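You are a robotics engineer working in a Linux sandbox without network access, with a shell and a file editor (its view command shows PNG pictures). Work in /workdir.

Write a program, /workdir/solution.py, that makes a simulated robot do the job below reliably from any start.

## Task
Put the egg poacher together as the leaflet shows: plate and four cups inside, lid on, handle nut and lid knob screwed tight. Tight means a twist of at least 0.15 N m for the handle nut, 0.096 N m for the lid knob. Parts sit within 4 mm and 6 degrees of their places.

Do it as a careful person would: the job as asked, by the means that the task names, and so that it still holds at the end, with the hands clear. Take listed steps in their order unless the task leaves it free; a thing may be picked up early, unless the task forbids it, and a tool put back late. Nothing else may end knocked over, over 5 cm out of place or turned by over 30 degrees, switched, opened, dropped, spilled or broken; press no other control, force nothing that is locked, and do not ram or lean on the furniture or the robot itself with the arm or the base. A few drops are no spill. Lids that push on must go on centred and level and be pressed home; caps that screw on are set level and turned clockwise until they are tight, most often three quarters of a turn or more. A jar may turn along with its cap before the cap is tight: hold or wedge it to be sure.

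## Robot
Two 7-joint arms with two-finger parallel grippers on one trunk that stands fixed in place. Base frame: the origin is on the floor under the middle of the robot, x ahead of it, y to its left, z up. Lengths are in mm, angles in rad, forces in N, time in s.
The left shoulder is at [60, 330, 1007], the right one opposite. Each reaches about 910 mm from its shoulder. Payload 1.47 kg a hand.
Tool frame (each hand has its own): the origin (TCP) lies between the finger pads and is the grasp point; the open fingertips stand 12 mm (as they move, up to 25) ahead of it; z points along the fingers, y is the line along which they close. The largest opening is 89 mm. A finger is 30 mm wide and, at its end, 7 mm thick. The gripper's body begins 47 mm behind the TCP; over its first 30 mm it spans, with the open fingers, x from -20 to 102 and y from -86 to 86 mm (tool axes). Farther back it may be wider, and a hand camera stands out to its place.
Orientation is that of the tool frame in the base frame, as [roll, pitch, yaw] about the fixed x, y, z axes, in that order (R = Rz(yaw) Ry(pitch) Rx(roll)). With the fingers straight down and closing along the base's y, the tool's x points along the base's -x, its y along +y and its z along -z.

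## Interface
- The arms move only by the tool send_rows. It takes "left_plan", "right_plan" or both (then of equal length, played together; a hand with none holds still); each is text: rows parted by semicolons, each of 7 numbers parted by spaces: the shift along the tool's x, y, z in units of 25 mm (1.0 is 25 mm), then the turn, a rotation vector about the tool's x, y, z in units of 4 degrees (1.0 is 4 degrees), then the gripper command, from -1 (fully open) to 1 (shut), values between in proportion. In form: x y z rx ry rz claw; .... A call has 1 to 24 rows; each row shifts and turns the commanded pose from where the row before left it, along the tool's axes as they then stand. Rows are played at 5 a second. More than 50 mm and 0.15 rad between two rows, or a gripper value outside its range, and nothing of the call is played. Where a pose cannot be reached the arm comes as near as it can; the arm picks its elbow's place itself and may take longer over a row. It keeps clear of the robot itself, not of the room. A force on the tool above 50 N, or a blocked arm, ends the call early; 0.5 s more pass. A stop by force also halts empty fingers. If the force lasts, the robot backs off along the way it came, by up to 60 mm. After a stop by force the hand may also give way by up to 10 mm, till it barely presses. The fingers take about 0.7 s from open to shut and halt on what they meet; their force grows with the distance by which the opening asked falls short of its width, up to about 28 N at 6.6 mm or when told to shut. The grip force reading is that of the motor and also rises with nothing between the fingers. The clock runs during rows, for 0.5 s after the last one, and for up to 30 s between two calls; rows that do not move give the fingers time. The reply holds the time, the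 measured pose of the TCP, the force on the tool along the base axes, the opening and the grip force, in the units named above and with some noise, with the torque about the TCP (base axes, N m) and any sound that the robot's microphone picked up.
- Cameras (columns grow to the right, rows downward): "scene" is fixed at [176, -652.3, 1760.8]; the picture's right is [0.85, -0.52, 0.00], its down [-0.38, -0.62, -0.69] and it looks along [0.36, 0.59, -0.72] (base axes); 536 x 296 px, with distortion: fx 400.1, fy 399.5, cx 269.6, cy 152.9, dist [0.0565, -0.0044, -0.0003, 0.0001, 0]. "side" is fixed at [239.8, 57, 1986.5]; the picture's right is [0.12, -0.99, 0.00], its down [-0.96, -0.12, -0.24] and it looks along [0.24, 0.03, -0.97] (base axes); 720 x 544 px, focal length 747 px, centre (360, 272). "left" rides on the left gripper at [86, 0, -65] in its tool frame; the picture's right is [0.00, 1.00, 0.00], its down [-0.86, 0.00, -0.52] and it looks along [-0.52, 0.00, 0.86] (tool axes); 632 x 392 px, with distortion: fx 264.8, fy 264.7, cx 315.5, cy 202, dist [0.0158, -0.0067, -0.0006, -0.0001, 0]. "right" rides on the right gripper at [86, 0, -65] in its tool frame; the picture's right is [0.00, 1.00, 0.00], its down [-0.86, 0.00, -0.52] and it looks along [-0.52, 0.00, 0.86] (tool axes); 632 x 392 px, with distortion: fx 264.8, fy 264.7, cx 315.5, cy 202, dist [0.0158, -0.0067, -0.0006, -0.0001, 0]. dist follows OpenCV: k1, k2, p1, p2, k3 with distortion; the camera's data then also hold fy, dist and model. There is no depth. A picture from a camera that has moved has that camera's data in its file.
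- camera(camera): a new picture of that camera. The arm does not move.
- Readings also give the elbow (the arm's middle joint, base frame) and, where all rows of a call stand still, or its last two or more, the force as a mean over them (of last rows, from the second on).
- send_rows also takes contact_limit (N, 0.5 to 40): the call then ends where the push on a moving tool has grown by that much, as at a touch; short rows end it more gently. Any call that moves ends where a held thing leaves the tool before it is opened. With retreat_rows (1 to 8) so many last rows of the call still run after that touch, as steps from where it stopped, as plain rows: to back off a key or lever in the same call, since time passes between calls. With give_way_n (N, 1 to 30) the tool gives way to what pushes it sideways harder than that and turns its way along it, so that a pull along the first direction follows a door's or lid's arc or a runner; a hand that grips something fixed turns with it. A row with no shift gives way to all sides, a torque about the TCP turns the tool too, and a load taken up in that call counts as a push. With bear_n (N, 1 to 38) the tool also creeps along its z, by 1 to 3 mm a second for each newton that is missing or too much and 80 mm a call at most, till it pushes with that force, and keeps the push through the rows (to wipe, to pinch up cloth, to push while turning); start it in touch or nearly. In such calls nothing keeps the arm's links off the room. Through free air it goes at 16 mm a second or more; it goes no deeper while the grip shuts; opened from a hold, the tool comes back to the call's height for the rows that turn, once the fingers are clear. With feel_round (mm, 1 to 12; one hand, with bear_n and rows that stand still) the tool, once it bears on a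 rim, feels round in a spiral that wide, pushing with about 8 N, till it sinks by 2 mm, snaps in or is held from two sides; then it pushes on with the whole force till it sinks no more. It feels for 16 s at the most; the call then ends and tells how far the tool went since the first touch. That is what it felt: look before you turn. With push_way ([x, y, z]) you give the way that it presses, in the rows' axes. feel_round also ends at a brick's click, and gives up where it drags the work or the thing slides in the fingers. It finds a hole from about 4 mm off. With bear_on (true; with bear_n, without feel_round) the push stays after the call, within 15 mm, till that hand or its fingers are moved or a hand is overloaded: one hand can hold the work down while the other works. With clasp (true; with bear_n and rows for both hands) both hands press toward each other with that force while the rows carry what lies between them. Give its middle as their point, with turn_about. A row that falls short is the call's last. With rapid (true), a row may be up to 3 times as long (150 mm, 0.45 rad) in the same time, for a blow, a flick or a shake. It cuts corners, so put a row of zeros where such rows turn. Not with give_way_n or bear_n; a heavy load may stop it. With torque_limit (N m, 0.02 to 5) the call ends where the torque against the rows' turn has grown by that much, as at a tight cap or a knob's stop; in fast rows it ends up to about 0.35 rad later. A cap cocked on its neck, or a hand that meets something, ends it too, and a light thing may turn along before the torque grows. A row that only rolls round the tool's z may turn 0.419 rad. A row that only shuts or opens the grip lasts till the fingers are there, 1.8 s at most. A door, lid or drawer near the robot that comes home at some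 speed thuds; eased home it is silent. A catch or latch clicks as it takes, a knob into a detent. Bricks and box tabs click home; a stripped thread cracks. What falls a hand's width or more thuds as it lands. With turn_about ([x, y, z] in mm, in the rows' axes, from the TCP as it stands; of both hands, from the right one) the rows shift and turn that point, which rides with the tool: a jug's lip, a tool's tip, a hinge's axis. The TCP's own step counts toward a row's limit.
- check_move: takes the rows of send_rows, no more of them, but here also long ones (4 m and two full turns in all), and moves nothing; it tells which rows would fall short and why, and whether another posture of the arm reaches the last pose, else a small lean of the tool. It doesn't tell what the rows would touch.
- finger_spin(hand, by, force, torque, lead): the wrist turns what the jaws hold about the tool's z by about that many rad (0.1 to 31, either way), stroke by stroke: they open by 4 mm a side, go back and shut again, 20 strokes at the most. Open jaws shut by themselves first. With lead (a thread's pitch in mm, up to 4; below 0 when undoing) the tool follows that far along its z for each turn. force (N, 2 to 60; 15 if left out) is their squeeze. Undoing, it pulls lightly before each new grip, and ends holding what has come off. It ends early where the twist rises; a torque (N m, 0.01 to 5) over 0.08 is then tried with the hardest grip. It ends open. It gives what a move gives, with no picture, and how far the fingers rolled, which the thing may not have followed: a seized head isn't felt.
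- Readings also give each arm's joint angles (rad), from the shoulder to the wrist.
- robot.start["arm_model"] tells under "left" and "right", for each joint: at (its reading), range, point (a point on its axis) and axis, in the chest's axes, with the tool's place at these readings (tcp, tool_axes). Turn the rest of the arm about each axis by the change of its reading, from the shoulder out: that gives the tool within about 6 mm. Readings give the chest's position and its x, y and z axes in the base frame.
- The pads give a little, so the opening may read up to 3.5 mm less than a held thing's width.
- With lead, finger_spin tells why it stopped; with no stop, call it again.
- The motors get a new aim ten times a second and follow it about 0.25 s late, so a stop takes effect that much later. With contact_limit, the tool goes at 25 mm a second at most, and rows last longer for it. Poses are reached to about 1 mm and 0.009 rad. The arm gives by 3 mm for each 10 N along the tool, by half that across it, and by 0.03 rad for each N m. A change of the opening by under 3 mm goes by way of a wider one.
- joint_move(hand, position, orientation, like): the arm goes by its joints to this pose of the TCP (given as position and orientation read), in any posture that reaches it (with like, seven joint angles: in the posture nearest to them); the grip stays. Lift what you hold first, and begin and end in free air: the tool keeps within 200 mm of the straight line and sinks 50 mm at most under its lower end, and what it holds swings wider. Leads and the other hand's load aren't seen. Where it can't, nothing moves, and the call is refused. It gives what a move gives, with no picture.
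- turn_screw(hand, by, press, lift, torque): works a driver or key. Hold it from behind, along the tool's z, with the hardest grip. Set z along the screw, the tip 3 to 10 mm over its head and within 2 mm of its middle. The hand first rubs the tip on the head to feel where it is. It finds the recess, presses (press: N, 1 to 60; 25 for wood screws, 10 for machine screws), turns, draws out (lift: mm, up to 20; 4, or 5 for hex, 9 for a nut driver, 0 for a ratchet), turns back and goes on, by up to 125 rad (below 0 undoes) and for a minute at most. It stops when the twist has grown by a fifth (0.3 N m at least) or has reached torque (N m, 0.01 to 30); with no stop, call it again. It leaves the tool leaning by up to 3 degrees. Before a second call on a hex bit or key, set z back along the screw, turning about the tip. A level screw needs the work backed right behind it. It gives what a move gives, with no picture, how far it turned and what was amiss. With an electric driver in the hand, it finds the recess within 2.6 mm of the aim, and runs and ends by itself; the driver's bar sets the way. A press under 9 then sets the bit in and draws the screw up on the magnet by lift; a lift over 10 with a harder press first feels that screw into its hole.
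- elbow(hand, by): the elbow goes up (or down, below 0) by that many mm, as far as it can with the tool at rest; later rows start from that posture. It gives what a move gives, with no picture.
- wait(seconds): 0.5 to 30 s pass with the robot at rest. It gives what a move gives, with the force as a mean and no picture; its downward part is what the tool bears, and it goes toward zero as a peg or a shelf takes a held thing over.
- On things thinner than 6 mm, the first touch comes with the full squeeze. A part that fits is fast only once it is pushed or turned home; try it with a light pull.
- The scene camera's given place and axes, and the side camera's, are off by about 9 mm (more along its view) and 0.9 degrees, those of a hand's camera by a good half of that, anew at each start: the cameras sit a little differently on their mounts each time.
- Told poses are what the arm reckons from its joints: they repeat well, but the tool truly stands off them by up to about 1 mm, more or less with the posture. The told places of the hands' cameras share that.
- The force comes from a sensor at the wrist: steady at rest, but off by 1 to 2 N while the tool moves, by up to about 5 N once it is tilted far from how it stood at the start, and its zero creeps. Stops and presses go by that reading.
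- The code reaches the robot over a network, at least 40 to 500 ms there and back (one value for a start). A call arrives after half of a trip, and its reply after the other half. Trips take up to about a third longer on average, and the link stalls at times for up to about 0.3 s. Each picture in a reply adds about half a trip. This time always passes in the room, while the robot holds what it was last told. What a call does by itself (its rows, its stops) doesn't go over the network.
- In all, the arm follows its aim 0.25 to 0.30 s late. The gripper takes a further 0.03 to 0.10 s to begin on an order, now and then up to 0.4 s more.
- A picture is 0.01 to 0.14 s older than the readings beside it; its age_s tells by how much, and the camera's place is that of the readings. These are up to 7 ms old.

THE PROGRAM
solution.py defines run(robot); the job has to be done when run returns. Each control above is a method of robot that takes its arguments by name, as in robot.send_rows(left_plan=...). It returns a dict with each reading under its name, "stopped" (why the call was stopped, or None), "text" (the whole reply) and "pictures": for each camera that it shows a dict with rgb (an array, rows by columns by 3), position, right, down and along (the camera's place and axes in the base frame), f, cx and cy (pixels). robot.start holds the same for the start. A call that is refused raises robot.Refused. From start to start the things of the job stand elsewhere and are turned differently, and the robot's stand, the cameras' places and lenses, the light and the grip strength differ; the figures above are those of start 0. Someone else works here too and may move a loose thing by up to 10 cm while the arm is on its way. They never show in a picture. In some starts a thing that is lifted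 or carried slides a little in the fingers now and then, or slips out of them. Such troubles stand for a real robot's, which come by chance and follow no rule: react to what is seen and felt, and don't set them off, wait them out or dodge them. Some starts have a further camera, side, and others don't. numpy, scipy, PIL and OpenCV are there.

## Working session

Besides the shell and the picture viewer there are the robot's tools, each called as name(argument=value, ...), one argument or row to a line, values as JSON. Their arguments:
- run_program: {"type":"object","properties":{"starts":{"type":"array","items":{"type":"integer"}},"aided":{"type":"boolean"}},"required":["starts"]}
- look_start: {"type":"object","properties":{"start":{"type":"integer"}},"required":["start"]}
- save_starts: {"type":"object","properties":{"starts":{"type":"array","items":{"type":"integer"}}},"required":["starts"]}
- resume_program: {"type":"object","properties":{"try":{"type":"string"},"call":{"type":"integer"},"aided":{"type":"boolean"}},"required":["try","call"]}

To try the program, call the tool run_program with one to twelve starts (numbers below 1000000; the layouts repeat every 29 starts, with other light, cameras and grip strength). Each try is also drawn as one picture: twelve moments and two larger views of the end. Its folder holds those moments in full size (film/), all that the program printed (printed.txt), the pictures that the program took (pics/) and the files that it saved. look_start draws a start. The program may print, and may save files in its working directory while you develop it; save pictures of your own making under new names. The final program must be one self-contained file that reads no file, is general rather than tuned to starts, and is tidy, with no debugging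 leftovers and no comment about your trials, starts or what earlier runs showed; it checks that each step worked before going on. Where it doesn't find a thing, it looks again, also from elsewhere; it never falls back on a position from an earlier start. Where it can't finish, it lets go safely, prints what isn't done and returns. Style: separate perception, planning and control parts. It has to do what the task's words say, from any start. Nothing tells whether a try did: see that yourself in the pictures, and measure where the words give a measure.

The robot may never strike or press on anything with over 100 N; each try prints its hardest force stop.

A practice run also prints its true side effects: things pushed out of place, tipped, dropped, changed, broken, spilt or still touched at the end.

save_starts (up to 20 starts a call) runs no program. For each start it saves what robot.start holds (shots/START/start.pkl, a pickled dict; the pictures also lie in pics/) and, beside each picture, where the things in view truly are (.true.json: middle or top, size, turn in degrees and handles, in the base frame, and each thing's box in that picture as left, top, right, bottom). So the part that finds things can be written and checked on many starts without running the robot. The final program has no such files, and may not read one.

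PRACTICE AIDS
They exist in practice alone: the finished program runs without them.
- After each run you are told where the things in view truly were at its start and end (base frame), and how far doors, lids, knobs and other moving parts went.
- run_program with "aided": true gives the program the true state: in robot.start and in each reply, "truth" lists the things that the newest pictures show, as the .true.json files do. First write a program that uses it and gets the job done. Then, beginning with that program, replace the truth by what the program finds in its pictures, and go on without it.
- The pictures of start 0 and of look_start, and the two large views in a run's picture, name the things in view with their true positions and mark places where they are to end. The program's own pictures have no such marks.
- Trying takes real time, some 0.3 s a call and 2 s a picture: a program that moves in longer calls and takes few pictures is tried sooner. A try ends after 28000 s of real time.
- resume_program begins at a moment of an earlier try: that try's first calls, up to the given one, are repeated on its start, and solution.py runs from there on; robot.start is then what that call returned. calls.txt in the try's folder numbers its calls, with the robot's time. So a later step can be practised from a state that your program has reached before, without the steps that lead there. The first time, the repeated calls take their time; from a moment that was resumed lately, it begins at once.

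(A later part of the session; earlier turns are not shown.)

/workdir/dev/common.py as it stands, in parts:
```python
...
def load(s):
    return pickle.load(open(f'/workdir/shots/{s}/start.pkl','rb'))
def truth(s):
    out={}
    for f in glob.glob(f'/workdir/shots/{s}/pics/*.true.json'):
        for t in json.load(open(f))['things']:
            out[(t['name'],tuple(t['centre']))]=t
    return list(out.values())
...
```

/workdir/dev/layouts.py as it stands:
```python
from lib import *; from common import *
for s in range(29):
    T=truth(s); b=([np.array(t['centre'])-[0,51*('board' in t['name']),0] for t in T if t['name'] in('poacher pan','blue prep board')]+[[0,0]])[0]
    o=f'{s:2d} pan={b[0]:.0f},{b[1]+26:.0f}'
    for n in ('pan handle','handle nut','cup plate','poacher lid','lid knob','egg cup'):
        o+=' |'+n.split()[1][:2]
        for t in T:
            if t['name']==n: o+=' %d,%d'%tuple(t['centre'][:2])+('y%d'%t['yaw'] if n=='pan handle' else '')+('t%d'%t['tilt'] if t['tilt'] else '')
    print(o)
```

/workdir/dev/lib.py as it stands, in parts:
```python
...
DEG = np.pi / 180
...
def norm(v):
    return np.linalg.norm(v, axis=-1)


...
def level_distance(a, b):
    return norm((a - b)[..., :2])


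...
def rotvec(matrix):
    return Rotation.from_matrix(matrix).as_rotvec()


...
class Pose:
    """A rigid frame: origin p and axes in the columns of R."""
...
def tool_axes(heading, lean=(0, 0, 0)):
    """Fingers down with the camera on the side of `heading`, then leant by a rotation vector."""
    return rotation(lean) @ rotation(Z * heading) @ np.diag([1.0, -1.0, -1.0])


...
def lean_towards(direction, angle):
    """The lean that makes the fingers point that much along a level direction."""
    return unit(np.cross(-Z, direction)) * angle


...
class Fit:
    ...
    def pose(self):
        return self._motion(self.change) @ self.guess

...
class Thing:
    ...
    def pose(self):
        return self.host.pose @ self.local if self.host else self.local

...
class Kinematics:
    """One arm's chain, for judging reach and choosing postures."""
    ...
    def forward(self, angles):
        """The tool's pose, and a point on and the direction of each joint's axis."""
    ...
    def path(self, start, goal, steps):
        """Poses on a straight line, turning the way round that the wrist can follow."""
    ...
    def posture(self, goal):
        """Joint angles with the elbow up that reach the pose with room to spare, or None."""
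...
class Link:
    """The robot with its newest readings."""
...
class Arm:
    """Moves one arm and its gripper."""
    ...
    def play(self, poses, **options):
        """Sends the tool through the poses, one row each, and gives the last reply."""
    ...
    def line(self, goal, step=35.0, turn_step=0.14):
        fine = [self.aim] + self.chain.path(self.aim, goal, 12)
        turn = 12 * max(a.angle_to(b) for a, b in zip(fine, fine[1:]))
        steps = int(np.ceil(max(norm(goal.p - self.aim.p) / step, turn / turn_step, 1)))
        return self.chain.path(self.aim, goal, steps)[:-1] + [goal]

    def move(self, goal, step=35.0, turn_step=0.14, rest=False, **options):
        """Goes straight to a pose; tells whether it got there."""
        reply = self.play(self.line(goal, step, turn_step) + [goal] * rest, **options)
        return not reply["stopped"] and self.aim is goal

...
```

```bash
cd /workdir/dev; cat parts/12_find.py parts/15_scene.py parts/20_kin.py parts/30_control.py
```

```text
def template(part, yaw, step):
    """A part as seen from above, centred on its body: two channels of edges and one of colour."""
    half = step * np.ceil((norm(part.box - part.body.middle).max() + 15) / step)
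    layers = np.zeros((int(2 * half / step) + 1,) * 2 + (3,), np.float32)
    pose = Pose.upright((half, half, 0), yaw) @ Pose(-part.body.middle)
    points, tangents = part.edges(part.middle + (1, 1, 3000))
    level = (abs(points[:, 2] - part.outline) < 8) & (abs(tangents[:, 2]) < 0.5)
    rows, columns, _ = np.int32(np.round(pose @ points[level] / step)).T
    np.add.at(layers[..., :2], (rows, columns), doubled((tangents[level] @ pose.R.T)[:, :2] * [1, -1]) / level.sum())
    inside = cv2.fillConvexPoly(np.zeros(layers.shape[:2], np.uint8),
                                cv2.convexHull(np.int32(np.round(pose @ part.body.surface / step))[:, 1::-1].copy()), 1)
    around = abs(cv2.distanceTransform(1 - inside, cv2.DIST_L2, 3) * step - 10) < 5
    layers[..., 2] = inside / inside.sum() - around / around.sum()
    return layers


def likely_places(views, part, scene, near, reach, count):
    """Upright poses of the body's middle where the views look most like that part, the best first."""
    step = 2.5
    grid = Grid(near - reach, near + reach, step)
    colour = part.colour or (lambda rgb: np.zeros(rgb.shape[:2]))
    seen = grid.average(views, lambda rgb: np.dstack([widened(thin_edges(rgb), 1), colour(rgb)]),
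                        scene.support(grid.points()) + part.outline - part.box[0, 2])
    yaws = np.arange(0, part.period, 5 * DEG) if part in (HANDLE, PLATE) else [0.0]
    likeness = np.array([correlate(seen, template(part, yaw, step)) for yaw in yaws])
    best, places = np.where(scene.may_hold(grid.points()), likeness.max(0), -1), []
    for _ in range(count):
        row, column = np.unravel_index(best.argmax(), best.shape)
        places.append((best[row, column], Pose.upright(grid.points()[row, column], yaws[likeness[:, row, column].argmax()])))
        best[norm(grid.xy - grid.xy[row, column]) < part.body.span / 2] = -1
    return places


def spun(views, part, pose):
    """The poses, turned about the part's axis, at which its features show best."""
    if part.features is None:
        return [pose]
    radius = norm(np.cross(part.features.surface, part.axis)).max()
    poses = [pose @ Pose(R=rotation(part.axis * angle))
             for angle in np.linspace(0, part.period, int(part.period * radius / 2.5), endpoint=False)]
    scores = np.array([(score - CHANCE_MATCH) * count for score, count in (match(views, part.features, p, 1) for p in poses)])
    peaks = np.flatnonzero((scores >= np.maximum(np.roll(scores, 1), np.roll(scores, -1))))
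    return [poses[i] for i in sorted(peaks, key=lambda i: -scores[i])[:3] if scores[i] >= scores.max() - 0.4 * np.ptp(scores)]


def resting_fits(views, part, place, scene):
    """For each way that the part's body may lie near that place: whether it is level, and its best shift."""
    ring = place.p + part.body.span / 2 * np.vstack([towards(full_circle(8)), 0 * X])
    for height, (tilt, count) in itertools.product(np.unique(scene.support(ring)), part.tilts):
        turns = (full_circle(count)[:, None] + np.array([-4, -2, 0, 2, 4] if part is HANDLE else [0]) * DEG).ravel()
        for turn in turns:
            start = Pose.upright(place.p, place.yaw + turn) @ Pose(R=rotation(tilt * DEG * Y)) @ Pose(-part.body.middle)
            start = start.shifted((height - (start @ part.body.surface)[:, 2].min()) * Z)
            yield count == 1, Fit(views, part.body, start, (8, 8, 0, 0, 0, 0)).scan()


def identify(views, part, place, scene):
    """The best fit of a part whose body lies about at that place, whichever way up it is."""
    rough = sorted(resting_fits(views, part, place, scene), key=lambda entry: -entry[1].evidence)
    sway, fits = min(5.0, 250 / part.body.span), []
    for level, fit in rough[:3] + [entry for entry in rough[3:] if entry[0]][:1]:
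        spread = np.array([1.2, 1.2, 0.3, 0, 0, sway] if level else [1.2, 1.2, 1.2, sway, sway, sway])
        pose = Fit(views, part.body, fit.pose, spread).search().polish().pose
        for turned in spun(views, part, pose):
            turns = np.maximum(spread[3:] / 2, 3 * abs(turned.R @ part.axis))
            fit = Fit(views, part, turned, np.r_[spread[:3] / 2, turns], Pose(pose @ part.body.middle)).polish()
            fits.append((fit.evidence * scene.plausibility(part, fit.pose) * (1.12 if level else 1), fit))
    return max(fits, key=lambda entry: entry[0])[1]


def best_views(views, point, count=3):
    showing = [view for view in views if view.shows(view.project(point + 15 * towards(full_circle(4)))).all()]
    return sorted(showing, key=lambda view: norm(view.camera.p - point))[:count]


def find_leaflet(views, board):
    """The leaflet's stand, searched for along the back of the board."""
    starts = [board @ Pose((BOARD_HALF[0] + x, y, -BOARD_THICKNESS)) for x in range(0, 80, 15) for y in range(-120, 121, 15)]
    starts.sort(key=lambda pose: -match(views, LEAFLET, pose, 3)[0])
    return max((Fit(views, LEAFLET, pose, (6, 6, 0, 0, 0, 0.5)).search((3, 2, 1, 0)) for pose in starts[:4]),
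               key=lambda fit: fit.score)
class Thing:
    """A part and what is known of where it is: on the counter, or fitted to its host."""

    def __init__(self, part):
        self.part, self.host, self.local = part, None, None
        self.seen_by = None

    @property
    def pose(self):
        return self.host.pose @ self.local if self.host else self.local

    @pose.setter
    def pose(self, pose):
        self.local = self.host.pose.inverse() @ pose if self.host else pose

    @property
    def middle(self):
        return self.pose @ self.part.body.middle

    def attach(self, host):
        pose, self.host = self.pose, host
        self.pose = pose


class Scene:
    """The counter with the board, the leaflet and the things whose place is known."""

    AREA = np.array([(-400, -590), (310, 590)])

    def __init__(self, board):
        self.board, self.things = board, []
        self.leaflet = None

    def _on_board(self, points, margin=0.0):
        return (abs(self.board.inverse() @ points)[..., :2] < BOARD_HALF + margin).all(-1)

    def ground(self, points, margin=0.0):
        return self.board.p[2] - BOARD_THICKNESS * ~self._on_board(points, margin)

    def support(self, points, margin=0.0):
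        return self.ground(points, margin)

    def plausibility(self, part, pose):
        """1 for a part that would lie still like that; less if it would topple, float or be sunk in."""
        points = pose @ part.surface
        gaps = points[:, 2] - self.support(points, 4)
        off = max(gaps.min(), (self.support(points, -4) - points[:, 2]).max(), 0)
        feet = cv2.convexHull(np.float32(points[gaps < max(gaps.min(), 0) + 2.5, :2]))
        steady = cv2.pointPolygonTest(feet, (pose @ part.body.middle)[:2], True) > -6
        return (1 if steady else 0.75) * (0.6 + 0.4 / (1 + (off / 3) ** 2))

    def may_hold(self, points):
        local = (self.board.inverse() @ points)[..., :2]
        free = ((local > self.AREA[0]) & (local < self.AREA[1])).all(-1)
        behind = self.leaflet.inverse() @ points
        free &= (behind[..., 0] < 0) | (abs(behind[..., 1]) > LEAFLET.box[1, 1])
        for thing in self.things:
            local = thing.pose.inverse() @ (points * [1, 1, 0] + thing.middle * Z)
            body = thing.part.body
            free &= (norm(local - np.clip(local, *thing.part.box)) > 5 if thing.part is HANDLE
                     else level_distance(points, thing.middle) > body.box[1, 0] + 5)
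        return free
class Kinematics:
    """One arm's chain, for judging reach and choosing postures."""

    def __init__(self, model, chest):
        self.zero = np.array(model["at"])
        self.limits = np.array(model["range"])
        self.points = chest @ np.array(model["point"])
        self.axes = unit(np.array(model["axis"]) @ chest.R.T)
        self.tool = chest @ Pose(model["tcp"], np.array(model["tool_axes"]).T)
        self.shoulder = self.points[0]

    def forward(self, angles):
        """The tool's pose, and a point on and the direction of each joint's axis."""
        turn, shift = np.eye(3), np.zeros(3)
        points, axes = np.empty((7, 3)), np.empty((7, 3))
        for i in range(7):
            points[i], axes[i] = turn @ self.points[i] + shift, turn @ self.axes[i]
            turn = turn @ rotation(self.axes[i] * (angles[i] - self.zero[i]))
            shift = points[i] - turn @ self.points[i]
        return Pose(shift, turn) @ self.tool, points, axes

    def bearing(self, point):
        return azimuth(point - self.shoulder)

    def twist(self, pose):
        """The tool's heading from straight away from the shoulder; about the last joint's angle."""
        return wrap(heading_and_lean(pose.R)[0] - self.bearing(pose.p))

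    def path(self, start, goal, steps):
        """Poses on a straight line, turning the way round that the wrist can follow."""
        leans = [heading_and_lean(pose.R)[1] for pose in (start, goal)]
        headings = [self.twist(pose) + self.bearing(pose.p) for pose in (start, goal)]
        return [Pose(start.p + t * (goal.p - start.p),
                     tool_axes(headings[0] + t * (headings[1] - headings[0]),
                               leans[0] + t * (leans[1] - leans[0])))
                for t in np.arange(1, steps + 1) / steps]

    def _step(self, angles, goal):
        tool, points, axes = self.forward(angles)
        miss = np.r_[(goal.p - tool.p) / 300, cv2.Rodrigues(goal.R @ tool.R.T)[0].ravel()]
        jacobian = np.vstack([np.cross(axes, tool.p - points).T / 300, axes.T])
        weighted = jacobian * [1, 1, 0.15, 1, 1, 1, 1]
        change = weighted.T @ np.linalg.solve(jacobian @ weighted.T + 2e-3 * np.eye(6), miss)
        change *= min(1.0, 0.5 / max(abs(change).max(), 1e-9))
        return np.clip(angles + change, self.limits[:, 0] + 0.3, self.limits[:, 1] - 0.3), norm(miss)

    def posture(self, goal):
        """Joint angles with the elbow up that reach the pose with room to spare, or None."""
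        angles = np.array([0, 0, 0, 1.6, 0, 1.5, 0.0])
        angles[0] = self.bearing(goal.p - 250 * goal.z) * np.sign(self.axes[0, 2])
        for pose in self.path(self.forward(angles)[0], goal, 6):
            angles, _ = self._step(angles, pose)
        for _ in range(14):
            angles, miss = self._step(angles, goal)
            if miss < 2e-3:
                return angles if abs(angles[2]) < 0.9 else None
        return None
class Trouble(Exception):
    """A step did not work out."""


class Link:
    """The robot with its newest readings."""

    def __init__(self, robot):
        self.robot, self.readings = robot, dict(robot.start)

    def call(self, control, **arguments):
        try:
            reply = getattr(self.robot, control)(**arguments)
        except self.robot.Refused as refusal:
            raise Trouble(f"{control} was refused: {refusal}") from refusal
        self.readings.update(reply)
        return reply


class Arm:
    """Moves one arm and its gripper."""

    FULL_OPENING = 89.0

    def __init__(self, link, side):
        self.link, self.side = link, side
        chest = Pose(link.readings["chest position"], np.array(link.readings["chest axes"]).T)
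        self.chain = Kinematics(link.readings["arm_model"][side], chest)
        self.offset, self.mount = np.zeros(3), np.zeros(6)
        self.aim, self.asked_opening = self.pose, self.FULL_OPENING

    def _reading(self, name):
        return np.array(self.link.readings[f"{self.side}_{name}"], float)

    @property
    def pose(self):
        return Pose(self._reading("position") + self.offset,
                    Rotation.from_euler("xyz", self._reading("orientation")).as_matrix())

    opening = property(lambda self: float(self._reading("opening")))
    force = property(lambda self: self._reading("ft_force"))
    torque = property(lambda self: self._reading("wrist_torque"))
    angles = property(lambda self: self._reading("joint angles"))

    def _rows(self, poses):
        claw = np.clip(1 - 2 * self.asked_opening / self.FULL_OPENING, -1, 1)
        steps = [a.inverse() @ b for a, b in zip([self.aim] + poses, poses)]
        return ";".join(" ".join(f"{v:.5f}" for v in (*step.p / 25, *rotvec(step.R) / (4 * DEG), claw))
                        for step in steps)

    def play(self, poses, **options):
        """Sends the tool through the poses, one row each, and gives the last reply."""
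        for i in range(0, len(poses), 24):
            batch = poses[i:i + 24]
            reply = self.link.call("send_rows", **{f"{self.side}_plan": self._rows(batch)}, **options)
            strayed = norm(self.pose.p - batch[-1].p) > 6 or self.pose.angle_to(batch[-1]) > 3 * DEG
            self.aim = self.pose if reply["stopped"] or strayed or "bear_n" in options else batch[-1]
            if reply["stopped"] or strayed:
                break
        return reply

    def line(self, goal, step=35.0, turn_step=0.14):
        fine = [self.aim] + self.chain.path(self.aim, goal, 12)
        turn = 12 * max(a.angle_to(b) for a, b in zip(fine, fine[1:]))
        steps = int(np.ceil(max(norm(goal.p - self.aim.p) / step, turn / turn_step, 1)))
        return self.chain.path(self.aim, goal, steps)[:-1] + [goal]

    def move(self, goal, step=35.0, turn_step=0.14, rest=False, **options):
        """Goes straight to a pose; tells whether it got there."""
        reply = self.play(self.line(goal, step, turn_step) + [goal] * rest, **options)
        return not reply["stopped"] and self.aim is goal

    def settle(self, goal, tolerance=0.4, tries=4):
        """Works off the joints' dead band until the measured pose is the goal."""
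        for _ in range(tries):
            miss, turn = goal.p - self.pose.p, rotvec(goal.R @ self.pose.R.T)
            if norm(miss[:2]) < tolerance and abs(miss[2]) < 1 and norm(turn) < 0.4 * DEG:
                break
            self.play([self.aim.shifted(0.8 * miss).turned(0.6 * turn)])

    def jump(self, goal):
        """Goes by the joints into the preferred posture for a pose high above the work."""
        angles = self.chain.posture(goal)
        if angles is None:
            raise Trouble(f"the {self.side} arm has no posture for a pose")
        self.link.call("joint_move", hand=self.side, position=(goal.p - self.offset).tolist(), like=angles.tolist(),
                       orientation=Rotation.from_matrix(goal.R).as_euler("xyz").tolist())
        self.aim = self.pose

    def set_opening(self, opening):
        self.asked_opening = opening
        self.play([self.aim])
        return self.opening

    def view(self):
        """Takes a picture, and ties the arm's readings to the frame its camera's place is told in."""
        view = View(self.link.call("camera", camera=self.side)["pictures"][self.side], self.opening, self.mount)
        correction = (view.tool.p - self.pose.p) * (0.4 if self.offset.any() else 1)
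        self.offset, self.aim = self.offset + correction, self.aim.shifted(correction)
        return view
```

```bash
cd /workdir/dev; cat exp/util.py; cat t_det.py; cat common.py; cat build.py; cat exp/e5.py
```

```text
import pickle
np.set_printoptions(suppress=True,precision=2,linewidth=200)
CAM=CAMERA_ON_TOOL
def campose(arm,pt,d,twist,pitch):
    pt=np.array(pt,float); h=arm.chain.bearing(pt)+twist*DEG
    R=tool_axes(h,lean_towards(towards(h),pitch*DEG))
    return Pose(pt-R@CAM.z*d-R@CAM.p,R)
SHOTS=[]; NCALL=[0]
LOG=open('log.txt','w')
def log(*a): print(*a,file=LOG,flush=True)
_call=Link.call
def call(self,control,**kw):
    r=_call(self,control,**kw); NCALL[0]+=1
    if control=='camera': self.last=r['pictures'][kw['camera']]
    elif control!='check_move' and (r['stopped'] or control=='finger_spin' or 'bear_n' in kw): log('   ',NCALL[0],control,{k:v for k,v in kw.items() if 'plan' not in k},'->',r['stopped'],'|',' / '.join(l for l in r['text'].split('\n') if not l.startswith(('left_','right_','chest','truth')))[:600])
    return r
Link.call=call
def shot(arm,tag):
    v=arm.view(); p=dict(arm.link.last); p.update(opening=arm.opening,side=arm.side,tag=tag,mount=arm.mount); SHOTS.append(p); return v
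def dump(extra=None):
    pickle.dump({'shots':SHOTS,'extra':extra},open('shots.pkl','wb'))
def st(a,tag=''): log(NCALL[0],tag,'p',a.pose.p,'aim',a.aim.p,'rot',rotvec(a.pose.R@a.aim.R.T)/DEG,'F',a.force,'T',a.torque,'op',a.opening,a._reading('grip_force'))
def ps(p): return f'{p.p} yaw {p.yaw/DEG:.1f} z {p.z[:2]/DEG}'
NAMES={'pan':'poacher pan','handle':'pan handle','nut':'handle nut','plate':'cup plate','cup':'egg cup','lid':'poacher lid','knob':'lid knob'}
SG={'left':1,'right':-1}
def home(a): 
    a.move(a.aim.at_height(max(a.aim.p[2],980))); a.move(Pose([400,SG[a.side]*450,1050],tool_axes(0)))
def begin(robot):
    link=Link(robot); A={s:Arm(link,s) for s in SIDES}; T=robot.start['truth']; V=[]
    for s,a in A.items(): a.move(a.aim.at_height(1130))
    for s,a in A.items():
        R=tool_axes(0,lean_towards(X,31*DEG))
        a.jump(Pose(np.array([610,SG[s]*290,1220])-R@CAM.p,R)); a.play([a.aim])
        V.append(shot(a,'survey')); T=T+link.readings['truth']
    T=list({(t['name'],tuple(t['centre'])):t for t in T}.values())
    board=find_board(V)
    for s,a in A.items():
        p=np.array([board.p[0]-50,board.p[1]+SG[s]*300,1000]); V=[]
        for tw in (-130,-45,45,130):
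            a.move(Pose(p,tool_axes(a.chain.bearing(p)+tw*DEG)),rest=True); V.append(shot(a,'cal'))
        a.mount,a.board,m=calibrate(V,board); log(s,a.mount,ps(a.board),np.median(abs(m)),a.offset)
        home(a)
    return link,A,T
def guess(T,shape,k=0):
    t=[t for t in T if t['name']==NAMES[shape.name]][k]; R=rotation(Z*t['yaw']*DEG)
    return Pose(np.array(t['centre'])-R@shape.middle,R)
def look(a,shape,g,at=None,d=185,spread=(3,3,1,1,1,4),n=2):
    c=g@(shape.middle if at is None else np.array(at,float)); V=[]
    for tw,pi in ((-70,15),(70,15),(0,25),(-35,30),(35,30),(0,45)):
        P=campose(a,c,d,tw,pi)
        if c[0]>a.board.p[0]+100 and abs(c[1]-a.board.p[1])<300 and pi<20: continue
        if a.chain.posture(P) is None or len(V)>=n: continue
        P.p[2]=max(P.p[2],875); a.move(P,rest=True); V.append(shot(a,shape.name))
    f=Fit(V,shape,g,np.array(spread,float)).search().polish(); log('look',shape.name,ps(f.pose),'score %.2f'%f.score,'d',f.pose.p-g.p)
    return f.pose
def tr(a,*shapes):
    for t in a.link.readings['truth']:
        if t['name'] in [NAMES[s.name] for s in shapes]: log('  truth',t['name'],t['centre'],t['yaw'],t['tilt'],t['foot_top_z'])
def grasp_at(tip,width,heading=0): return Pose(np.array(tip,float),tool_axes(heading))@Pose(-FINGER_OFFSET-Z*tip_reach(width))
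def pick(a,P,width,gap=14,squeeze=0,shape=None,G=None):
    a.asked_opening=width+gap
    a.move(P.at_height(max(a.aim.p[2],900))); shot(a,'pre'); tr(a,shape); a.move(P.shifted(25*Z)); shot(a,'pre'); tr(a,shape); ok=a.move(P,step=5,contact_limit=6); log(ok,P.p,a.pose.p,a.angles); assert ok; shot(a,'pre'); tr(a,shape); st(a,'at'); a.settle(P); st(a,'settled'); a.set_opening(squeeze); st(a,'shut'); assert a.opening>5
    a.move(a.aim.shifted(20*Z),step=8); a.move(a.aim.at_height(920),rest=True); st(a,'lifted')
def inhand(a,shape,G):
    v=shot(a,'held '+shape.name); g=v.tool@G.inverse()
    f=Fit([v],shape,g,np.array([2,.3,.7,.3,3,.3]),v.tool@Pose(20*Z)).search().polish(); H=v.tool.inverse()@f.pose
    log('inhand',shape.name,f.change[:3],f.change[3:]/DEG,'score %.2f'%f.score); tr(a,shape); return H.inverse()
def save(name,link,A,**kw):
    pickle.dump(dict(start={k:v for k,v in link.readings.items() if k!='pictures'},arms={s:(a.offset,a.mount,a.aim.p,a.aim.R,a.asked_opening,a.board.p,a.board.R) for s,a in A.items()},n=NCALL[0],kw={k:(('P',v.p,v.R) if isinstance(v,Pose) else v) for k,v in kw.items()}),open(name+'.pkl','wb')); log('SAVED',name,NCALL[0])
def restore(robot,path):
    d=pickle.load(open(path,'rb')); link=Link(robot); link.readings={**d['start'],**robot.start}; A={s:Arm(link,s) for s in SIDES}; NCALL[0]=d['n']
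    for s,a in A.items():
        a.offset,a.mount,p,R,a.asked_opening,bp,bR=d['arms'][s]; a.aim=Pose(p,R); a.board=Pose(bp,bR)
    return link,A,{k:(Pose(*v[1:]) if isinstance(v,tuple) and v[0]=='P' else v) for k,v in d['kw'].items()}
import sys,time
from lib import *; from common import *; from mont import mont
NAMES={PAN:'poacher pan',HANDLE:'pan handle',NUT:'handle nut',PLATE:'cup plate',CUP:'egg cup',LID:'poacher lid',KNOB:'lid knob'}
for s in map(int,sys.argv[1:]):
    t0=time.time(); A,T=views5(s); V=[v for v in A if isinstance(v.tag,str)]; b=[np.array(t['centre']) for t in T if 'board' in t['name']][0]
    sc=Scene(Pose(b-Z)); f=find_leaflet(V,sc.board); sc.leaflet=f.pose; o=f'{s} leaf {f.score:.2f} {(f.pose.p-b)[:2].round()}'
    for part in (PAN,PLATE,LID,CUP,HANDLE,KNOB,NUT):
        n=4 if part is CUP else 1; TT=[t for t in T if t['name']==NAMES[part]]
        P=likely_places(V,part,sc,b-45*X,np.array([355,590,0]),n+1)
        
        for sal,pl in P[:n]:
            t=min(TT,key=lambda t:level_distance(pl.p,np.array(t['centre'])))
            f=identify(best_views(V,pl.p+765*Z,6 if part is PAN else 3),part,pl,sc); th=Thing(part); th.pose=f.pose; sc.things.append(th)
            vs=[v for v in A if not isinstance(v.tag,str) and norm(v.tag[1]-t['centre'])<1]
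            g=identify(vs,part,Pose.upright(th.middle,f.pose.yaw),sc) if vs else f
            e1,e2=(norm(h.pose@part.middle-t['centre']) for h in (f,g))
            o+=f' {g.score:.2f}'
            if e2>3.6 or abs(g.pose.tilt/DEG-t['tilt'])>2.5: o+=f' [{part.name} {sal:.2f} {f.score:.2f} e{e1:.0f} t{f.pose.tilt/DEG:.0f} > {g.score:.2f} e{e2:.0f} t{g.pose.tilt/DEG:.0f}/{t["tilt"]}]'
    print(o,'%.0fs'%(time.time()-t0),flush=True)
import pickle, json, glob, numpy as np
def load(s):
    return pickle.load(open(f'/workdir/shots/{s}/start.pkl','rb'))
def truth(s):
    out={}
    for f in glob.glob(f'/workdir/shots/{s}/pics/*.true.json'):
        for t in json.load(open(f))['things']:
            out[(t['name'],tuple(t['centre']))]=t
    return list(out.values())
def shots(s,run='005'):
    d=pickle.load(open(f'/workdir/runs/{run}_start{s}/shots.pkl','rb')); return d['shots'],d['extra']
S5=[1,2,3,4,18,19,20,25,26,28]
np.set_printoptions(suppress=True,precision=2,linewidth=200)
def mkview(p,mount=np.zeros(6)):
    import lib
    v=lib.View(p,p['opening'],mount); v.tag=p['tag']; v.side=p['side']; v.raw=p['rgb']; return v
import cv2
def views5(s):
    C=pickle.load(open('/workdir/dev/cal5.pkl','rb')); S,T=shots(s)
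    return [mkview(p,C[s,p['side']]) for p in S],T
def zoom(v,centre,half,size=450,pts=(),gain=1,lines=(),col=(0,0,255)):
    """crop round pixel (or 3D point, half in mm) with 3D points overlaid; BGR"""
    centre=np.array(centre,float)
    if len(centre)==3:
        half=half*265/((centre-v.camera.p)@v.camera.z); centre=v.project(centre)
    k=size/(2*half); M=np.array([[k,0,size/2-k*centre[0]],[0,k,size/2-k*centre[1]]])
    im=cv2.warpAffine(v.raw[...,::-1].copy(),M,(size,size),flags=cv2.INTER_CUBIC)
    if gain!=1: im=np.uint8(255*(im/255.)**(1/gain))
    if len(pts):
        for u in v.project(np.array(pts,float))*k+M[:,2]: cv2.circle(im,tuple(np.int32(u*8)),7,col,-1,cv2.LINE_AA,3)
    for l in lines:
        cv2.polylines(im,[np.int32((v.project(np.array(l,float))*k+M[:,2])*8)],False,(0,255,0),1,cv2.LINE_AA,3)
    return im
import glob,sys
s='\n\n'.join(open(f).read() for f in sorted(glob.glob('/workdir/dev/parts/*.py')))
open('/workdir/dev/lib.py','w').write(s)
for f in sys.argv[1:]: s+='\n\n'+open(f).read()
open('/workdir/solution.py','w').write(s)
def spin(a,**kw):
    r=a.link.call('finger_spin',hand=a.side,**kw); a.aim=a.pose; a.asked_opening=a.opening; st(a,'spin'); return r
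def run(robot):
    link,A,K=restore(robot,'/workdir/runs/012_start3/s5.pkl'); T=K['T']; a=A['right']; b=A['left']
    a.move(a.aim.shifted(-60*Z),step=10,rest=True)
    spin(a,by=12.0,lead=1.0,torque=0.25); shot(a,'x'); tr(a,HANDLE,PAN,NUT)
    a.set_opening(0); st(a,'regrip')
    for k in range(8):
        a.play([a.aim.turned(-1.5*DEG*Z)]); st(a,'turn')
    shot(a,'x'); tr(a,HANDLE,PAN,NUT)
    a.set_opening(40); a.move(a.aim.shifted(60*Z),step=15); home(a)
    pan=look(b,PAN,K['pan'],at=(20,0,70),d=220,spread=(3,3,1,0,0,3),n=3)
    p=look(b,PLATE,guess(T,PLATE),d=220)
    G=grasp_at((0,0,4),12,90*DEG); pick(b,p@G,12,shape=PLATE); G2=inhand(b,PLATE,G)
    goal=pan@Pose(48.7*Z)@G2; log('goal',goal.p)
    b.move(goal.at_height(920)); b.move(goal.shifted(35*Z)); b.settle(goal.shifted(35*Z)); inhand(b,PLATE,G)
    b.move(b.aim.shifted(-40*Z),step=2,contact_limit=4); st(b,'down'); shot(b,'x'); tr(b,PLATE,PAN); b.set_opening(30); b.move(b.aim.at_height(920),step=15); home(b)
    p=look(a,PLATE,pan@Pose(48.7*Z),d=220)
    a.play([a.aim]); save('s6',link,A,T=T,pan=pan,p=p)
    cups=[t for t in T if t['name']=='egg cup']
    for k,t in enumerate(cups):
        if t['tilt']: continue
        g=Pose(np.array(t['centre'])-23*Z); c=look(a,CUP,g,spread=(3,3,1,0,0,0))
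        G=grasp_at((0,0,24),57,0); pick(a,c@G,57,shape=CUP,squeeze=52); G2=inhand(a,CUP,G)
        ang=HOLE_ANGLES[k]+p.yaw; ang+=np.pi*(abs(wrap(ang-a.chain.bearing(p.p)))>90*DEG)
        goal=Pose.upright(p@(49*towards(HOLE_ANGLES[k])-25*Z),ang)@G; log('goal',goal.p)
        a.move(goal.at_height(920)); a.move(goal.shifted(35*Z)); a.settle(goal.shifted(35*Z)); inhand(a,CUP,G)
        a.move(a.aim.shifted(-40*Z),step=2,contact_limit=3); st(a,'down'); shot(a,'x'); a.set_opening(63); a.move(a.aim.at_height(920),step=15); shot(a,'x'); tr(a,PLATE,PAN,CUP)
    home(a)
    l=look(b,LID,guess(T,LID),d=220,spread=(3,3,1,0,0,0))
    G=grasp_at((0,0,26),20.4,90*DEG); pick(b,l@G,20.4,shape=LID); G2=inhand(b,LID,G)
    goal=pan@Pose(67*Z)@G; log('goal',goal.p)
    b.move(goal.at_height(920)); b.move(goal.shifted(18*Z)); b.settle(goal.shifted(18*Z)); inhand(b,LID,G)
    b.move(b.aim.shifted(-25*Z),step=2,contact_limit=8); st(b,'down'); shot(b,'x'); tr(b,LID,PAN); b.set_opening(40); b.move(b.aim.at_height(940),step=15)
    l=look(b,LID,pan@Pose(67*Z),d=220,spread=(3,3,1,0,0,0)); b.move(b.aim.at_height(960))
    n=look(b,KNOB,guess(T,KNOB),spread=(3,3,1,0,0,0))
    b.play([b.aim]); save('s7',link,A,T=T,pan=pan,l=l,n=n)
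    G=grasp_at((0,0,14),37,0); pick(b,Pose(n.p)@G,37,shape=KNOB); G2=inhand(b,KNOB,G)
    goal=Pose(l.p+52*Z)@G; log('goal',goal.p); b.move(b.aim.at_height(960))
    b.move(goal.at_height(960)); b.move(goal.shifted(6*Z),step=15); b.settle(goal.shifted(6*Z)); inhand(b,KNOB,G)
    b.move(b.aim.shifted(-25*Z),step=1.5,contact_limit=3); st(b,'down'); shot(b,'x'); tr(b,KNOB,LID,PAN)
    for k in range(3):
        r=spin(b,by=20.0,lead=1.0,torque=0.15); shot(b,'x'); tr(b,KNOB,LID,PAN)
        if r['stopped']: break
    b.play([b.aim]); save('s8',link,A,T=T,pan=pan,l=l,n=n)
_run=run
def run(robot):
    try: _run(robot)
    finally: dump()
```

```bash
cd /workdir; python3 dev/layouts.py | cut -c1-330
```

```text
 0 pan=645,55 |ha 498,-232y178t23 |nu 454,43 |pl 590,248 |li 624,496 |kn 454,154 |cu 761,-169 786,-263 590,-167 660,-315
 1 pan=695,105 |ha 475,-188y132t155 |nu 500,96 |pl 640,298 |li 749,452 |kn 613,507 |cu 803,-70 829,-161 706,-117 720,-197
 2 pan=595,55 |ha 500,-207y-90 |nu 425,-122t58 |pl 540,248 |li 646,467 |kn 418,480 |cu 613,-302 734,-215 422,-203 410,-50t69
 3 pan=595,5 |ha 500,-257y-90 |nu 727,62 |pl 540,198 |li 649,352 |kn 672,196 |cu 424,-16t18 595,-416 614,-296 410,-235
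 4 pan=595,5 |ha 460,-271y-12 |nu 436,-200t58 |pl 405,215t5 |li 642,396 |kn 473,385 |cu 402,-95 664,-322 651,-233 627,-421
 5 pan=0,26 |ha 545,-364y-113t25 |nu 661,-456t58 |pl 590,148 |li 699,302 |kn 453,258 |cu 753,-220 459,-166 643,-338 848,-311
 6 pan=595,-95 |ha 409,-325y103t17 |nu 424,38 |pl 540,98 |li 649,252 |kn 518,326 |cu 703,-270 683,-428 419,-162 565,-519
 7 pan=595,5 |ha 461,-269y59 |nu 417,81 |pl 540,198 |li 649,352 |kn 429,324 |cu 781,-236 618,-199 449,-59 646,-296
 8 pan=645,-45 |ha 541,-357y-89t22 |nu 822,-276 |pl 590,148 |li 683,363 |kn 715,131 |cu 817,-362t18 450,-299 663,-343 705,-431
 9 pan=595,55 |ha 647,-262y-4 |nu 463,-248 |pl 540,248 |li 649,402 |kn 463,445 |cu 724,-149 423,-85 531,-189 650,-364
10 pan=595,-95 |ha 405,-206y-77t17 |nu 419,-362 |pl 540,98 |li 626,358t6 |kn 458,221 |cu 703,-270 511,-367 615,-518 499,-462
11 pan=645,-45 |ha 453,-239y-70 |nu 778,-364 |pl 534,187 |li 506,384t4 |kn 466,6 |cu 835,-295 743,-238 655,-290 628,-404
12 pan=645,-95 |ha 550,-357y-90 |nu 506,-53 |pl 465,301t5 |li 699,252 |kn 781,67 |cu 753,-270 452,-334 634,-334 753,-378
13 pan=0,26 |ha 500,-297y94t163 |nu 519,-41 |pl 640,198 |li 727,406 |kn 559,438 |cu 657,-354 902,-256 705,-240 769,-409t20
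14 pan=0,26 |ha 536,-256y-154t20 |nu 552,-97 |pl 640,248 |li 587,516t4 |kn 507,370 |cu 764,-151 867,-255t18 673,-185 721,-361
15 pan=595,5 |ha 423,-295y-111t2 |nu 402,120 |pl 540,198 |li 649,352 |kn 397,363 |cu 785,-298 650,-270 424,-111 678,-405t24
16 pan=595,-95 |ha 403,-315y-24t6 |nu 687,-340 |pl 402,101t5 |li 643,303 |kn 628,58 |cu 597,-296 728,-410 403,-146 622,-519
17 pan=595,-45 |ha 474,-395y16 |nu 537,-314 |pl 540,148 |li 649,302 |kn 399,270 |cu 721,-238 766,-321 458,-243 670,-421
18 pan=695,5 |ha 516,-344y85t17 |nu 554,-205 |pl 640,198 |li 749,352 |kn 576,526t180 |cu 715,-240 703,-420 497,-62 895,-281
19 pan=595,55 |ha 399,-188y-105t90 |nu 405,214 |pl 540,248 |li 594,499 |kn 455,482 |cu 518,-202 775,-242 638,-215 521,-314
20 pan=645,5 |ha 597,-322y-119 |nu 779,-158 |pl 456,206t5 |li 699,352 |kn 502,359 |cu 816,-234 758,-366 457,-1t69 460,-87
21 pan=595,-95 |ha 386,-333y102t163 |nu 504,-337 |pl 540,98 |li 629,343 |kn 410,246 |cu 513,-459 722,-380 625,-400 616,-512
22 pan=595,5 |ha 411,-302y99t90 |nu 430,-28 |pl 403,237t5 |li 627,266 |kn 473,376 |cu 703,-170 787,-262 578,-205 579,-424
23 pan=595,5 |ha 457,-253y-163 |nu 772,-216 |pl 540,198 |li 644,413 |kn 666,213 |cu 703,-170 792,-290 531,-363 698,-360
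24 pan=645,55 |ha 550,-208y-90 |nu 461,149 |pl 590,248 |li 699,402 |kn 458,430 |cu 749,224 854,-209 637,-286 761,-312
25 pan=595,105 |ha 402,-10y-111t27 |nu 540,-279 |pl 395,243t4 |li 428,542t4 |kn 523,344 |cu 800,-184 557,-132 423,-216t18 709,-266
26 pan=645,-145 |ha 486,-315y-179t23 |nu 742,-472 |pl 590,48 |li 699,202 |kn 591,318t65 |cu 461,-227 830,-452 651,-343 466,-439
27 pan=595,5 |ha 490,-243y53t20 |nu 510,-377 |pl 414,247t5 |li 649,352 |kn 669,208 |cu 798,-272 707,-196 414,-75 631,-340
28 pan=595,5 |ha 410,-10y-90 |nu 458,-22 |pl 413,286t5 |li 649,352 |kn 501,521t180 |cu 584,-425 483,-243 416,-154 716,-308
```

View /workdir/start0/pics/000_side.png

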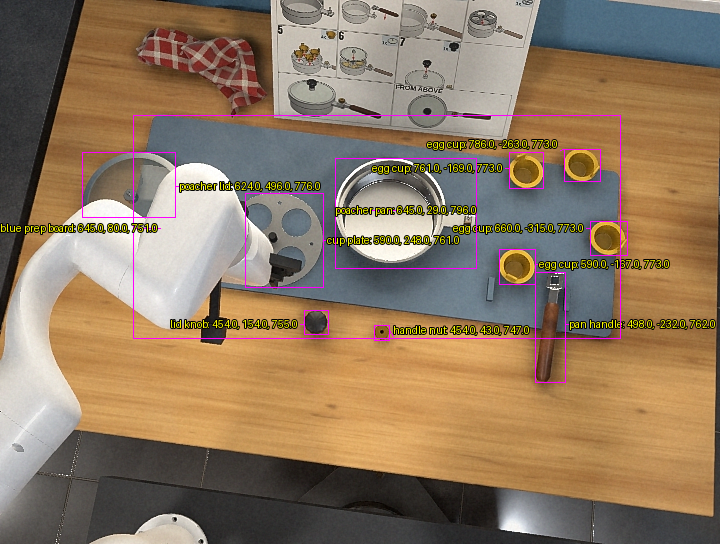

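```bash
cd /workdir/dev; export OMP_NUM_THREADS=1 OPENBLAS_NUM_THREADS=1; python3 build.py; cat > /tmp/r.py <<'E'
import sys,time; sys.path.insert(0,'/workdir/dev')
from lib import *; from common import *
for s in (0,13,18,1,14):
    S=load(s); chest=Pose(S['chest position'],np.array(S['chest axes']).T)
    print(s,chest.p,chest.yaw,[ (t['centre'],t['yaw']) for t in truth(s) if 'pan'==t['name'][-3:] or 'board' in t['name']])
K=Kinematics(S['arm_model']['left'],chest); print(K.limits.T); 
P=Pose([600,330,800],tool_axes(0)); t0=time.time(); q=K.posture(P); print(time.time()-t0,q); print(K.forward(q)[1])
for lean in (0,30,60):
  for z in (770,820,860,900,930,960,1000):
    R=tool_axes(0,lean_towards(X,lean*DEG)); ok=[r for r in range(250,1100,4) if K.posture(Pose([60+r,330,z],R)) is not None]
    w=lambda r: norm(np.array([60+r,330,z])-R[:,2]*280-K.shoulder)
    print(lean,z,ok[0],ok[-1],'%.0f %.0f'%(w(ok[0]),w(ok[-1])),K.posture(Pose([60+ok[-1],330,z],R)))
E
python3 /tmp/r.py
cat > exp/e7.py <<'E'
np.set_printoptions(suppress=True,precision=2,linewidth=200)
def run(robot):
    link=Link(robot); a=Arm(link,'right')
    for z in (900,960):
        P=Pose([680,-400,z],tool_axes(0)); a.move(P,rest=True)
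        for x in (740,750,760,770,780,790,820):
            G=Pose([x,-400,z],P.R); r=a.play(a.line(G)+[G]); a.aim=G
            print(z,round(level_distance(G.p,a.chain.shoulder)),a.pose.p-G.p,rotvec(a.pose.R@G.R.T)/DEG,a.angles[3],r['stopped'],a.chain.posture(G) is not None)
        print(' / '.join(l for l in r['text'].split('\n') if not l.startswith(('left_','right_','chest','truth')))[:500])
        a.play(a.line(P)+[P]); print('back',a.pose.p-P.p)
E
python3 build.py exp/e7.py
```

```text
0 [  -0.     0.1 1007. ] 0.00039999997866666876 [([645.0, 29.0, 796.0], -90.0), ([645.0, 80.0, 751.0], -90.0)]
13 [  -0.1   -0.  1006.9] 0.00039999997866666876 []
18 [   0.     0.1 1007. ] 0.00039999997866666876 [([695.0, -21.0, 796.0], -90.0), ([695.0, 30.0, 751.0], -90.0)]
1 [   0.     0.1 1007. ] 0.00039999997866666876 [([695.0, 79.0, 796.0], -90.0)]
14 [   0.    0. 1007.] 0.00039999997866666876 []
[[-3.05 -2.02 -3.05 -0.05 -3.05 -1.66 -3.05]
 [ 3.05  2.06  3.05  3.16  3.05  3.11  3.05]]
0.0039632320404052734 [ 0.    0.45  0.    1.95  0.    0.74 -0.  ]
[[  59.87  330.02 1007.  ]
 [  59.87  330.02 1007.  ]
 [ 188.53  330.   1270.25]
 [ 235.74  330.07 1247.22]
 [ 524.13  330.06 1046.82]
 [ 524.13  330.06 1046.82]
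 [ 600.08  330.02  949.8 ]]
0 770 302 722 305 723 [ 0.    1.28  0.    0.58  0.    1.28 -0.  ]
0 820 294 722 308 728 [ 0.    1.27  0.    0.47  0.    1.41 -0.  ]
0 860 278 714 308 726 [ 0.    1.13  0.    0.6   0.    1.41 -0.  ]
0 900 250 710 304 731 [ 0.    1.16  0.    0.43  0.    1.55 -0.  ]
0 930 250 702 322 731 [ 0.    1.08  0.    0.48  0.    1.57 -0.  ]
0 960 250 690 342 728 [ 0.    0.97  0.    0.6   0.    1.57 -0.  ]
0 1000 250 678 370 731 [ 0.    0.96  0.    0.51  0.    1.68 -0.  ]
30 770 406 834 266 694 [ 0.    1.42  0.    0.52  0.    0.67 -0.  ]
30 820 414 838 280 700 [ 0.    1.38  0.    0.45  0.    0.78 -0.  ]
30 860 410 834 287 701 [ 0.    1.24  0.    0.6   0.    0.78 -0.  ]
30 900 402 834 295 707 [ 0.    1.24  0.    0.49  0.    0.89 -0.  ]
30 930 390 830 300 710 [ 0.    1.19  0.    0.49  0.    0.93 -0.  ]
30 960 374 822 305 710 [ 0.    1.09  0.    0.6   0.    0.94 -0.  ]
30 1000 338 814 308 714 [ 0.    1.05  0.    0.54  0.    1.02 -0.  ]
60 770 466 874 244 639 [ 0.    1.6   0.    0.53  0.   -0.04 -0.  ]
60 820 434 886 197 645 [ 0.    1.52  0.    0.54  0.    0.04 -0.  ]
60 860 458 894 216 652 [ 0.    1.49  0.    0.48  0.    0.13 -0.  ]
60 900 470 898 230 656 [ 0.    1.42  0.    0.49  0.    0.18 -0.  ]
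60 930 474 898 240 659 [ 0.    1.33  0.    0.57  0.    0.19 -0.  ]
60 960 474 898 250 662 [ 0.    1.28  0.    0.57  0.    0.24 -0.  ]
60 1000 470 898 264 669 [ 0.    1.26  0.    0.5   0.    0.33 -0.  ]
```

run_program(
  starts=[13],
  aided=true,
)

```text
start 13: the program ran to its end; ended at 25 s after 18 calls; force stops 0; side effects: none; picture: runs/015_start13/film.png
truly, at the start (base frame, mm): pan handle middle [500.0, -297.0, 751.0], turned 94.0 degrees; cup plate middle [640.0, 198.0, 761.0], turned -90.0 degrees; egg cup middle [657.0, -354.0, 773.0], turned 97.0 degrees; egg cup middle [902.0, -256.0, 763.0], turned -153.0 degrees; egg cup middle [705.0, -240.0, 773.0], turned -80.0 degrees; egg cup middle [769.0, -409.0, 768.0], turned 2.0 degrees; poacher lid middle [727.0, 406.0, 776.0], turned -1.0 degrees; handle nut middle [519.0, -41.0, 747.0], turned 155.0 degrees; lid knob middle [559.0, 438.0, 765.0], turned -4.0 degrees
truly, at the end (base frame, mm): pan handle middle [500.0, -297.0, 751.0], turned 94.0 degrees; cup plate middle [640.0, 198.0, 761.0], turned -90.0 degrees; egg cup middle [657.0, -354.0, 773.0], turned 97.0 degrees; egg cup middle [902.0, -256.0, 763.0], turned -153.0 degrees; egg cup middle [705.0, -240.0, 773.0], turned -80.0 degrees; egg cup middle [769.0, -409.0, 768.0], turned 2.0 degrees; poacher lid middle [727.0, 406.0, 776.0], turned -1.0 degrees; handle nut middle [519.0, -41.0, 747.0], turned 155.0 degrees; lid knob middle [559.0, 438.0, 765.0], turned -4.0 degrees; poacher pan middle [695.0, -21.0, 796.0], turned -90.0 degrees
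900 684 [-0.2  0.2 -0.4] [ 0.32  0.17 -0.  ] 0.942 None True
900 694 [-0.4 -0.1 -0.7] [ 0.32  0.17 -0.  ] 0.824 None True
900 703 [-0.4 -0.5 -0.1] [ 0.32  0.17 -0.  ] 0.648 None True
900 713 [-1.7 -1.  -0.1] [ 0.09 -0.52  0.  ] 0.351 None False
900 723 [-11.8  -1.1  -0.4] [ 0.09 -0.52  0.  ] 0.353 None False
900 733 [-21.8  -1.   -0.4] [ 0.09 -0.52  0.  ] 0.353 None False
900 763 [-51.7  -1.1  -0.4] [ 0.09 -0.63  0.  ] 0.319 None False
time: 13.0 / right hand out of reach, approached as far as the arm can: row 1 (row 1: the arm is stretched; short by 30.0 mm and 0.0 rad) / right joints allow a turn about the tool's z of: [3.142, -2.967]
back [-52.9  -0.8  -2.2]
960 684 [ 0.8 -0.2 -0.9] [-0.09  0.4   0.  ] 0.688 None True
960 694 [-0.9  0.2 -0.6] [-0.21  0.11  0.29] 0.351 None True
960 703 [-10.9   0.2  -0.4] [-0.21  0.11  0.29] 0.353 None False
960 713 [-20.9   0.2  -0.4] [-0.21  0.11  0.29] 0.353 None False
960 723 [-30.6  -0.2  -1.2] [-0.21  0.11 -0.17] 0.365 None False
960 733 [-40.2   0.2  -1.7] [-0.21  0.11 -0.17] 0.38 None False
960 763 [-70.1  -0.1  -1.6] [-0.21  0.11 -0.17] 0.38 None False
time: 22.9 / right hand out of reach, approached as far as the arm can: row 1 (row 1: the arm is stretched; short by 30.0 mm and 0.0 rad) / right joints allow a turn about the tool's z of: [3.142, -2.967]
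back [-70.1  -0.5  -1.8]
```

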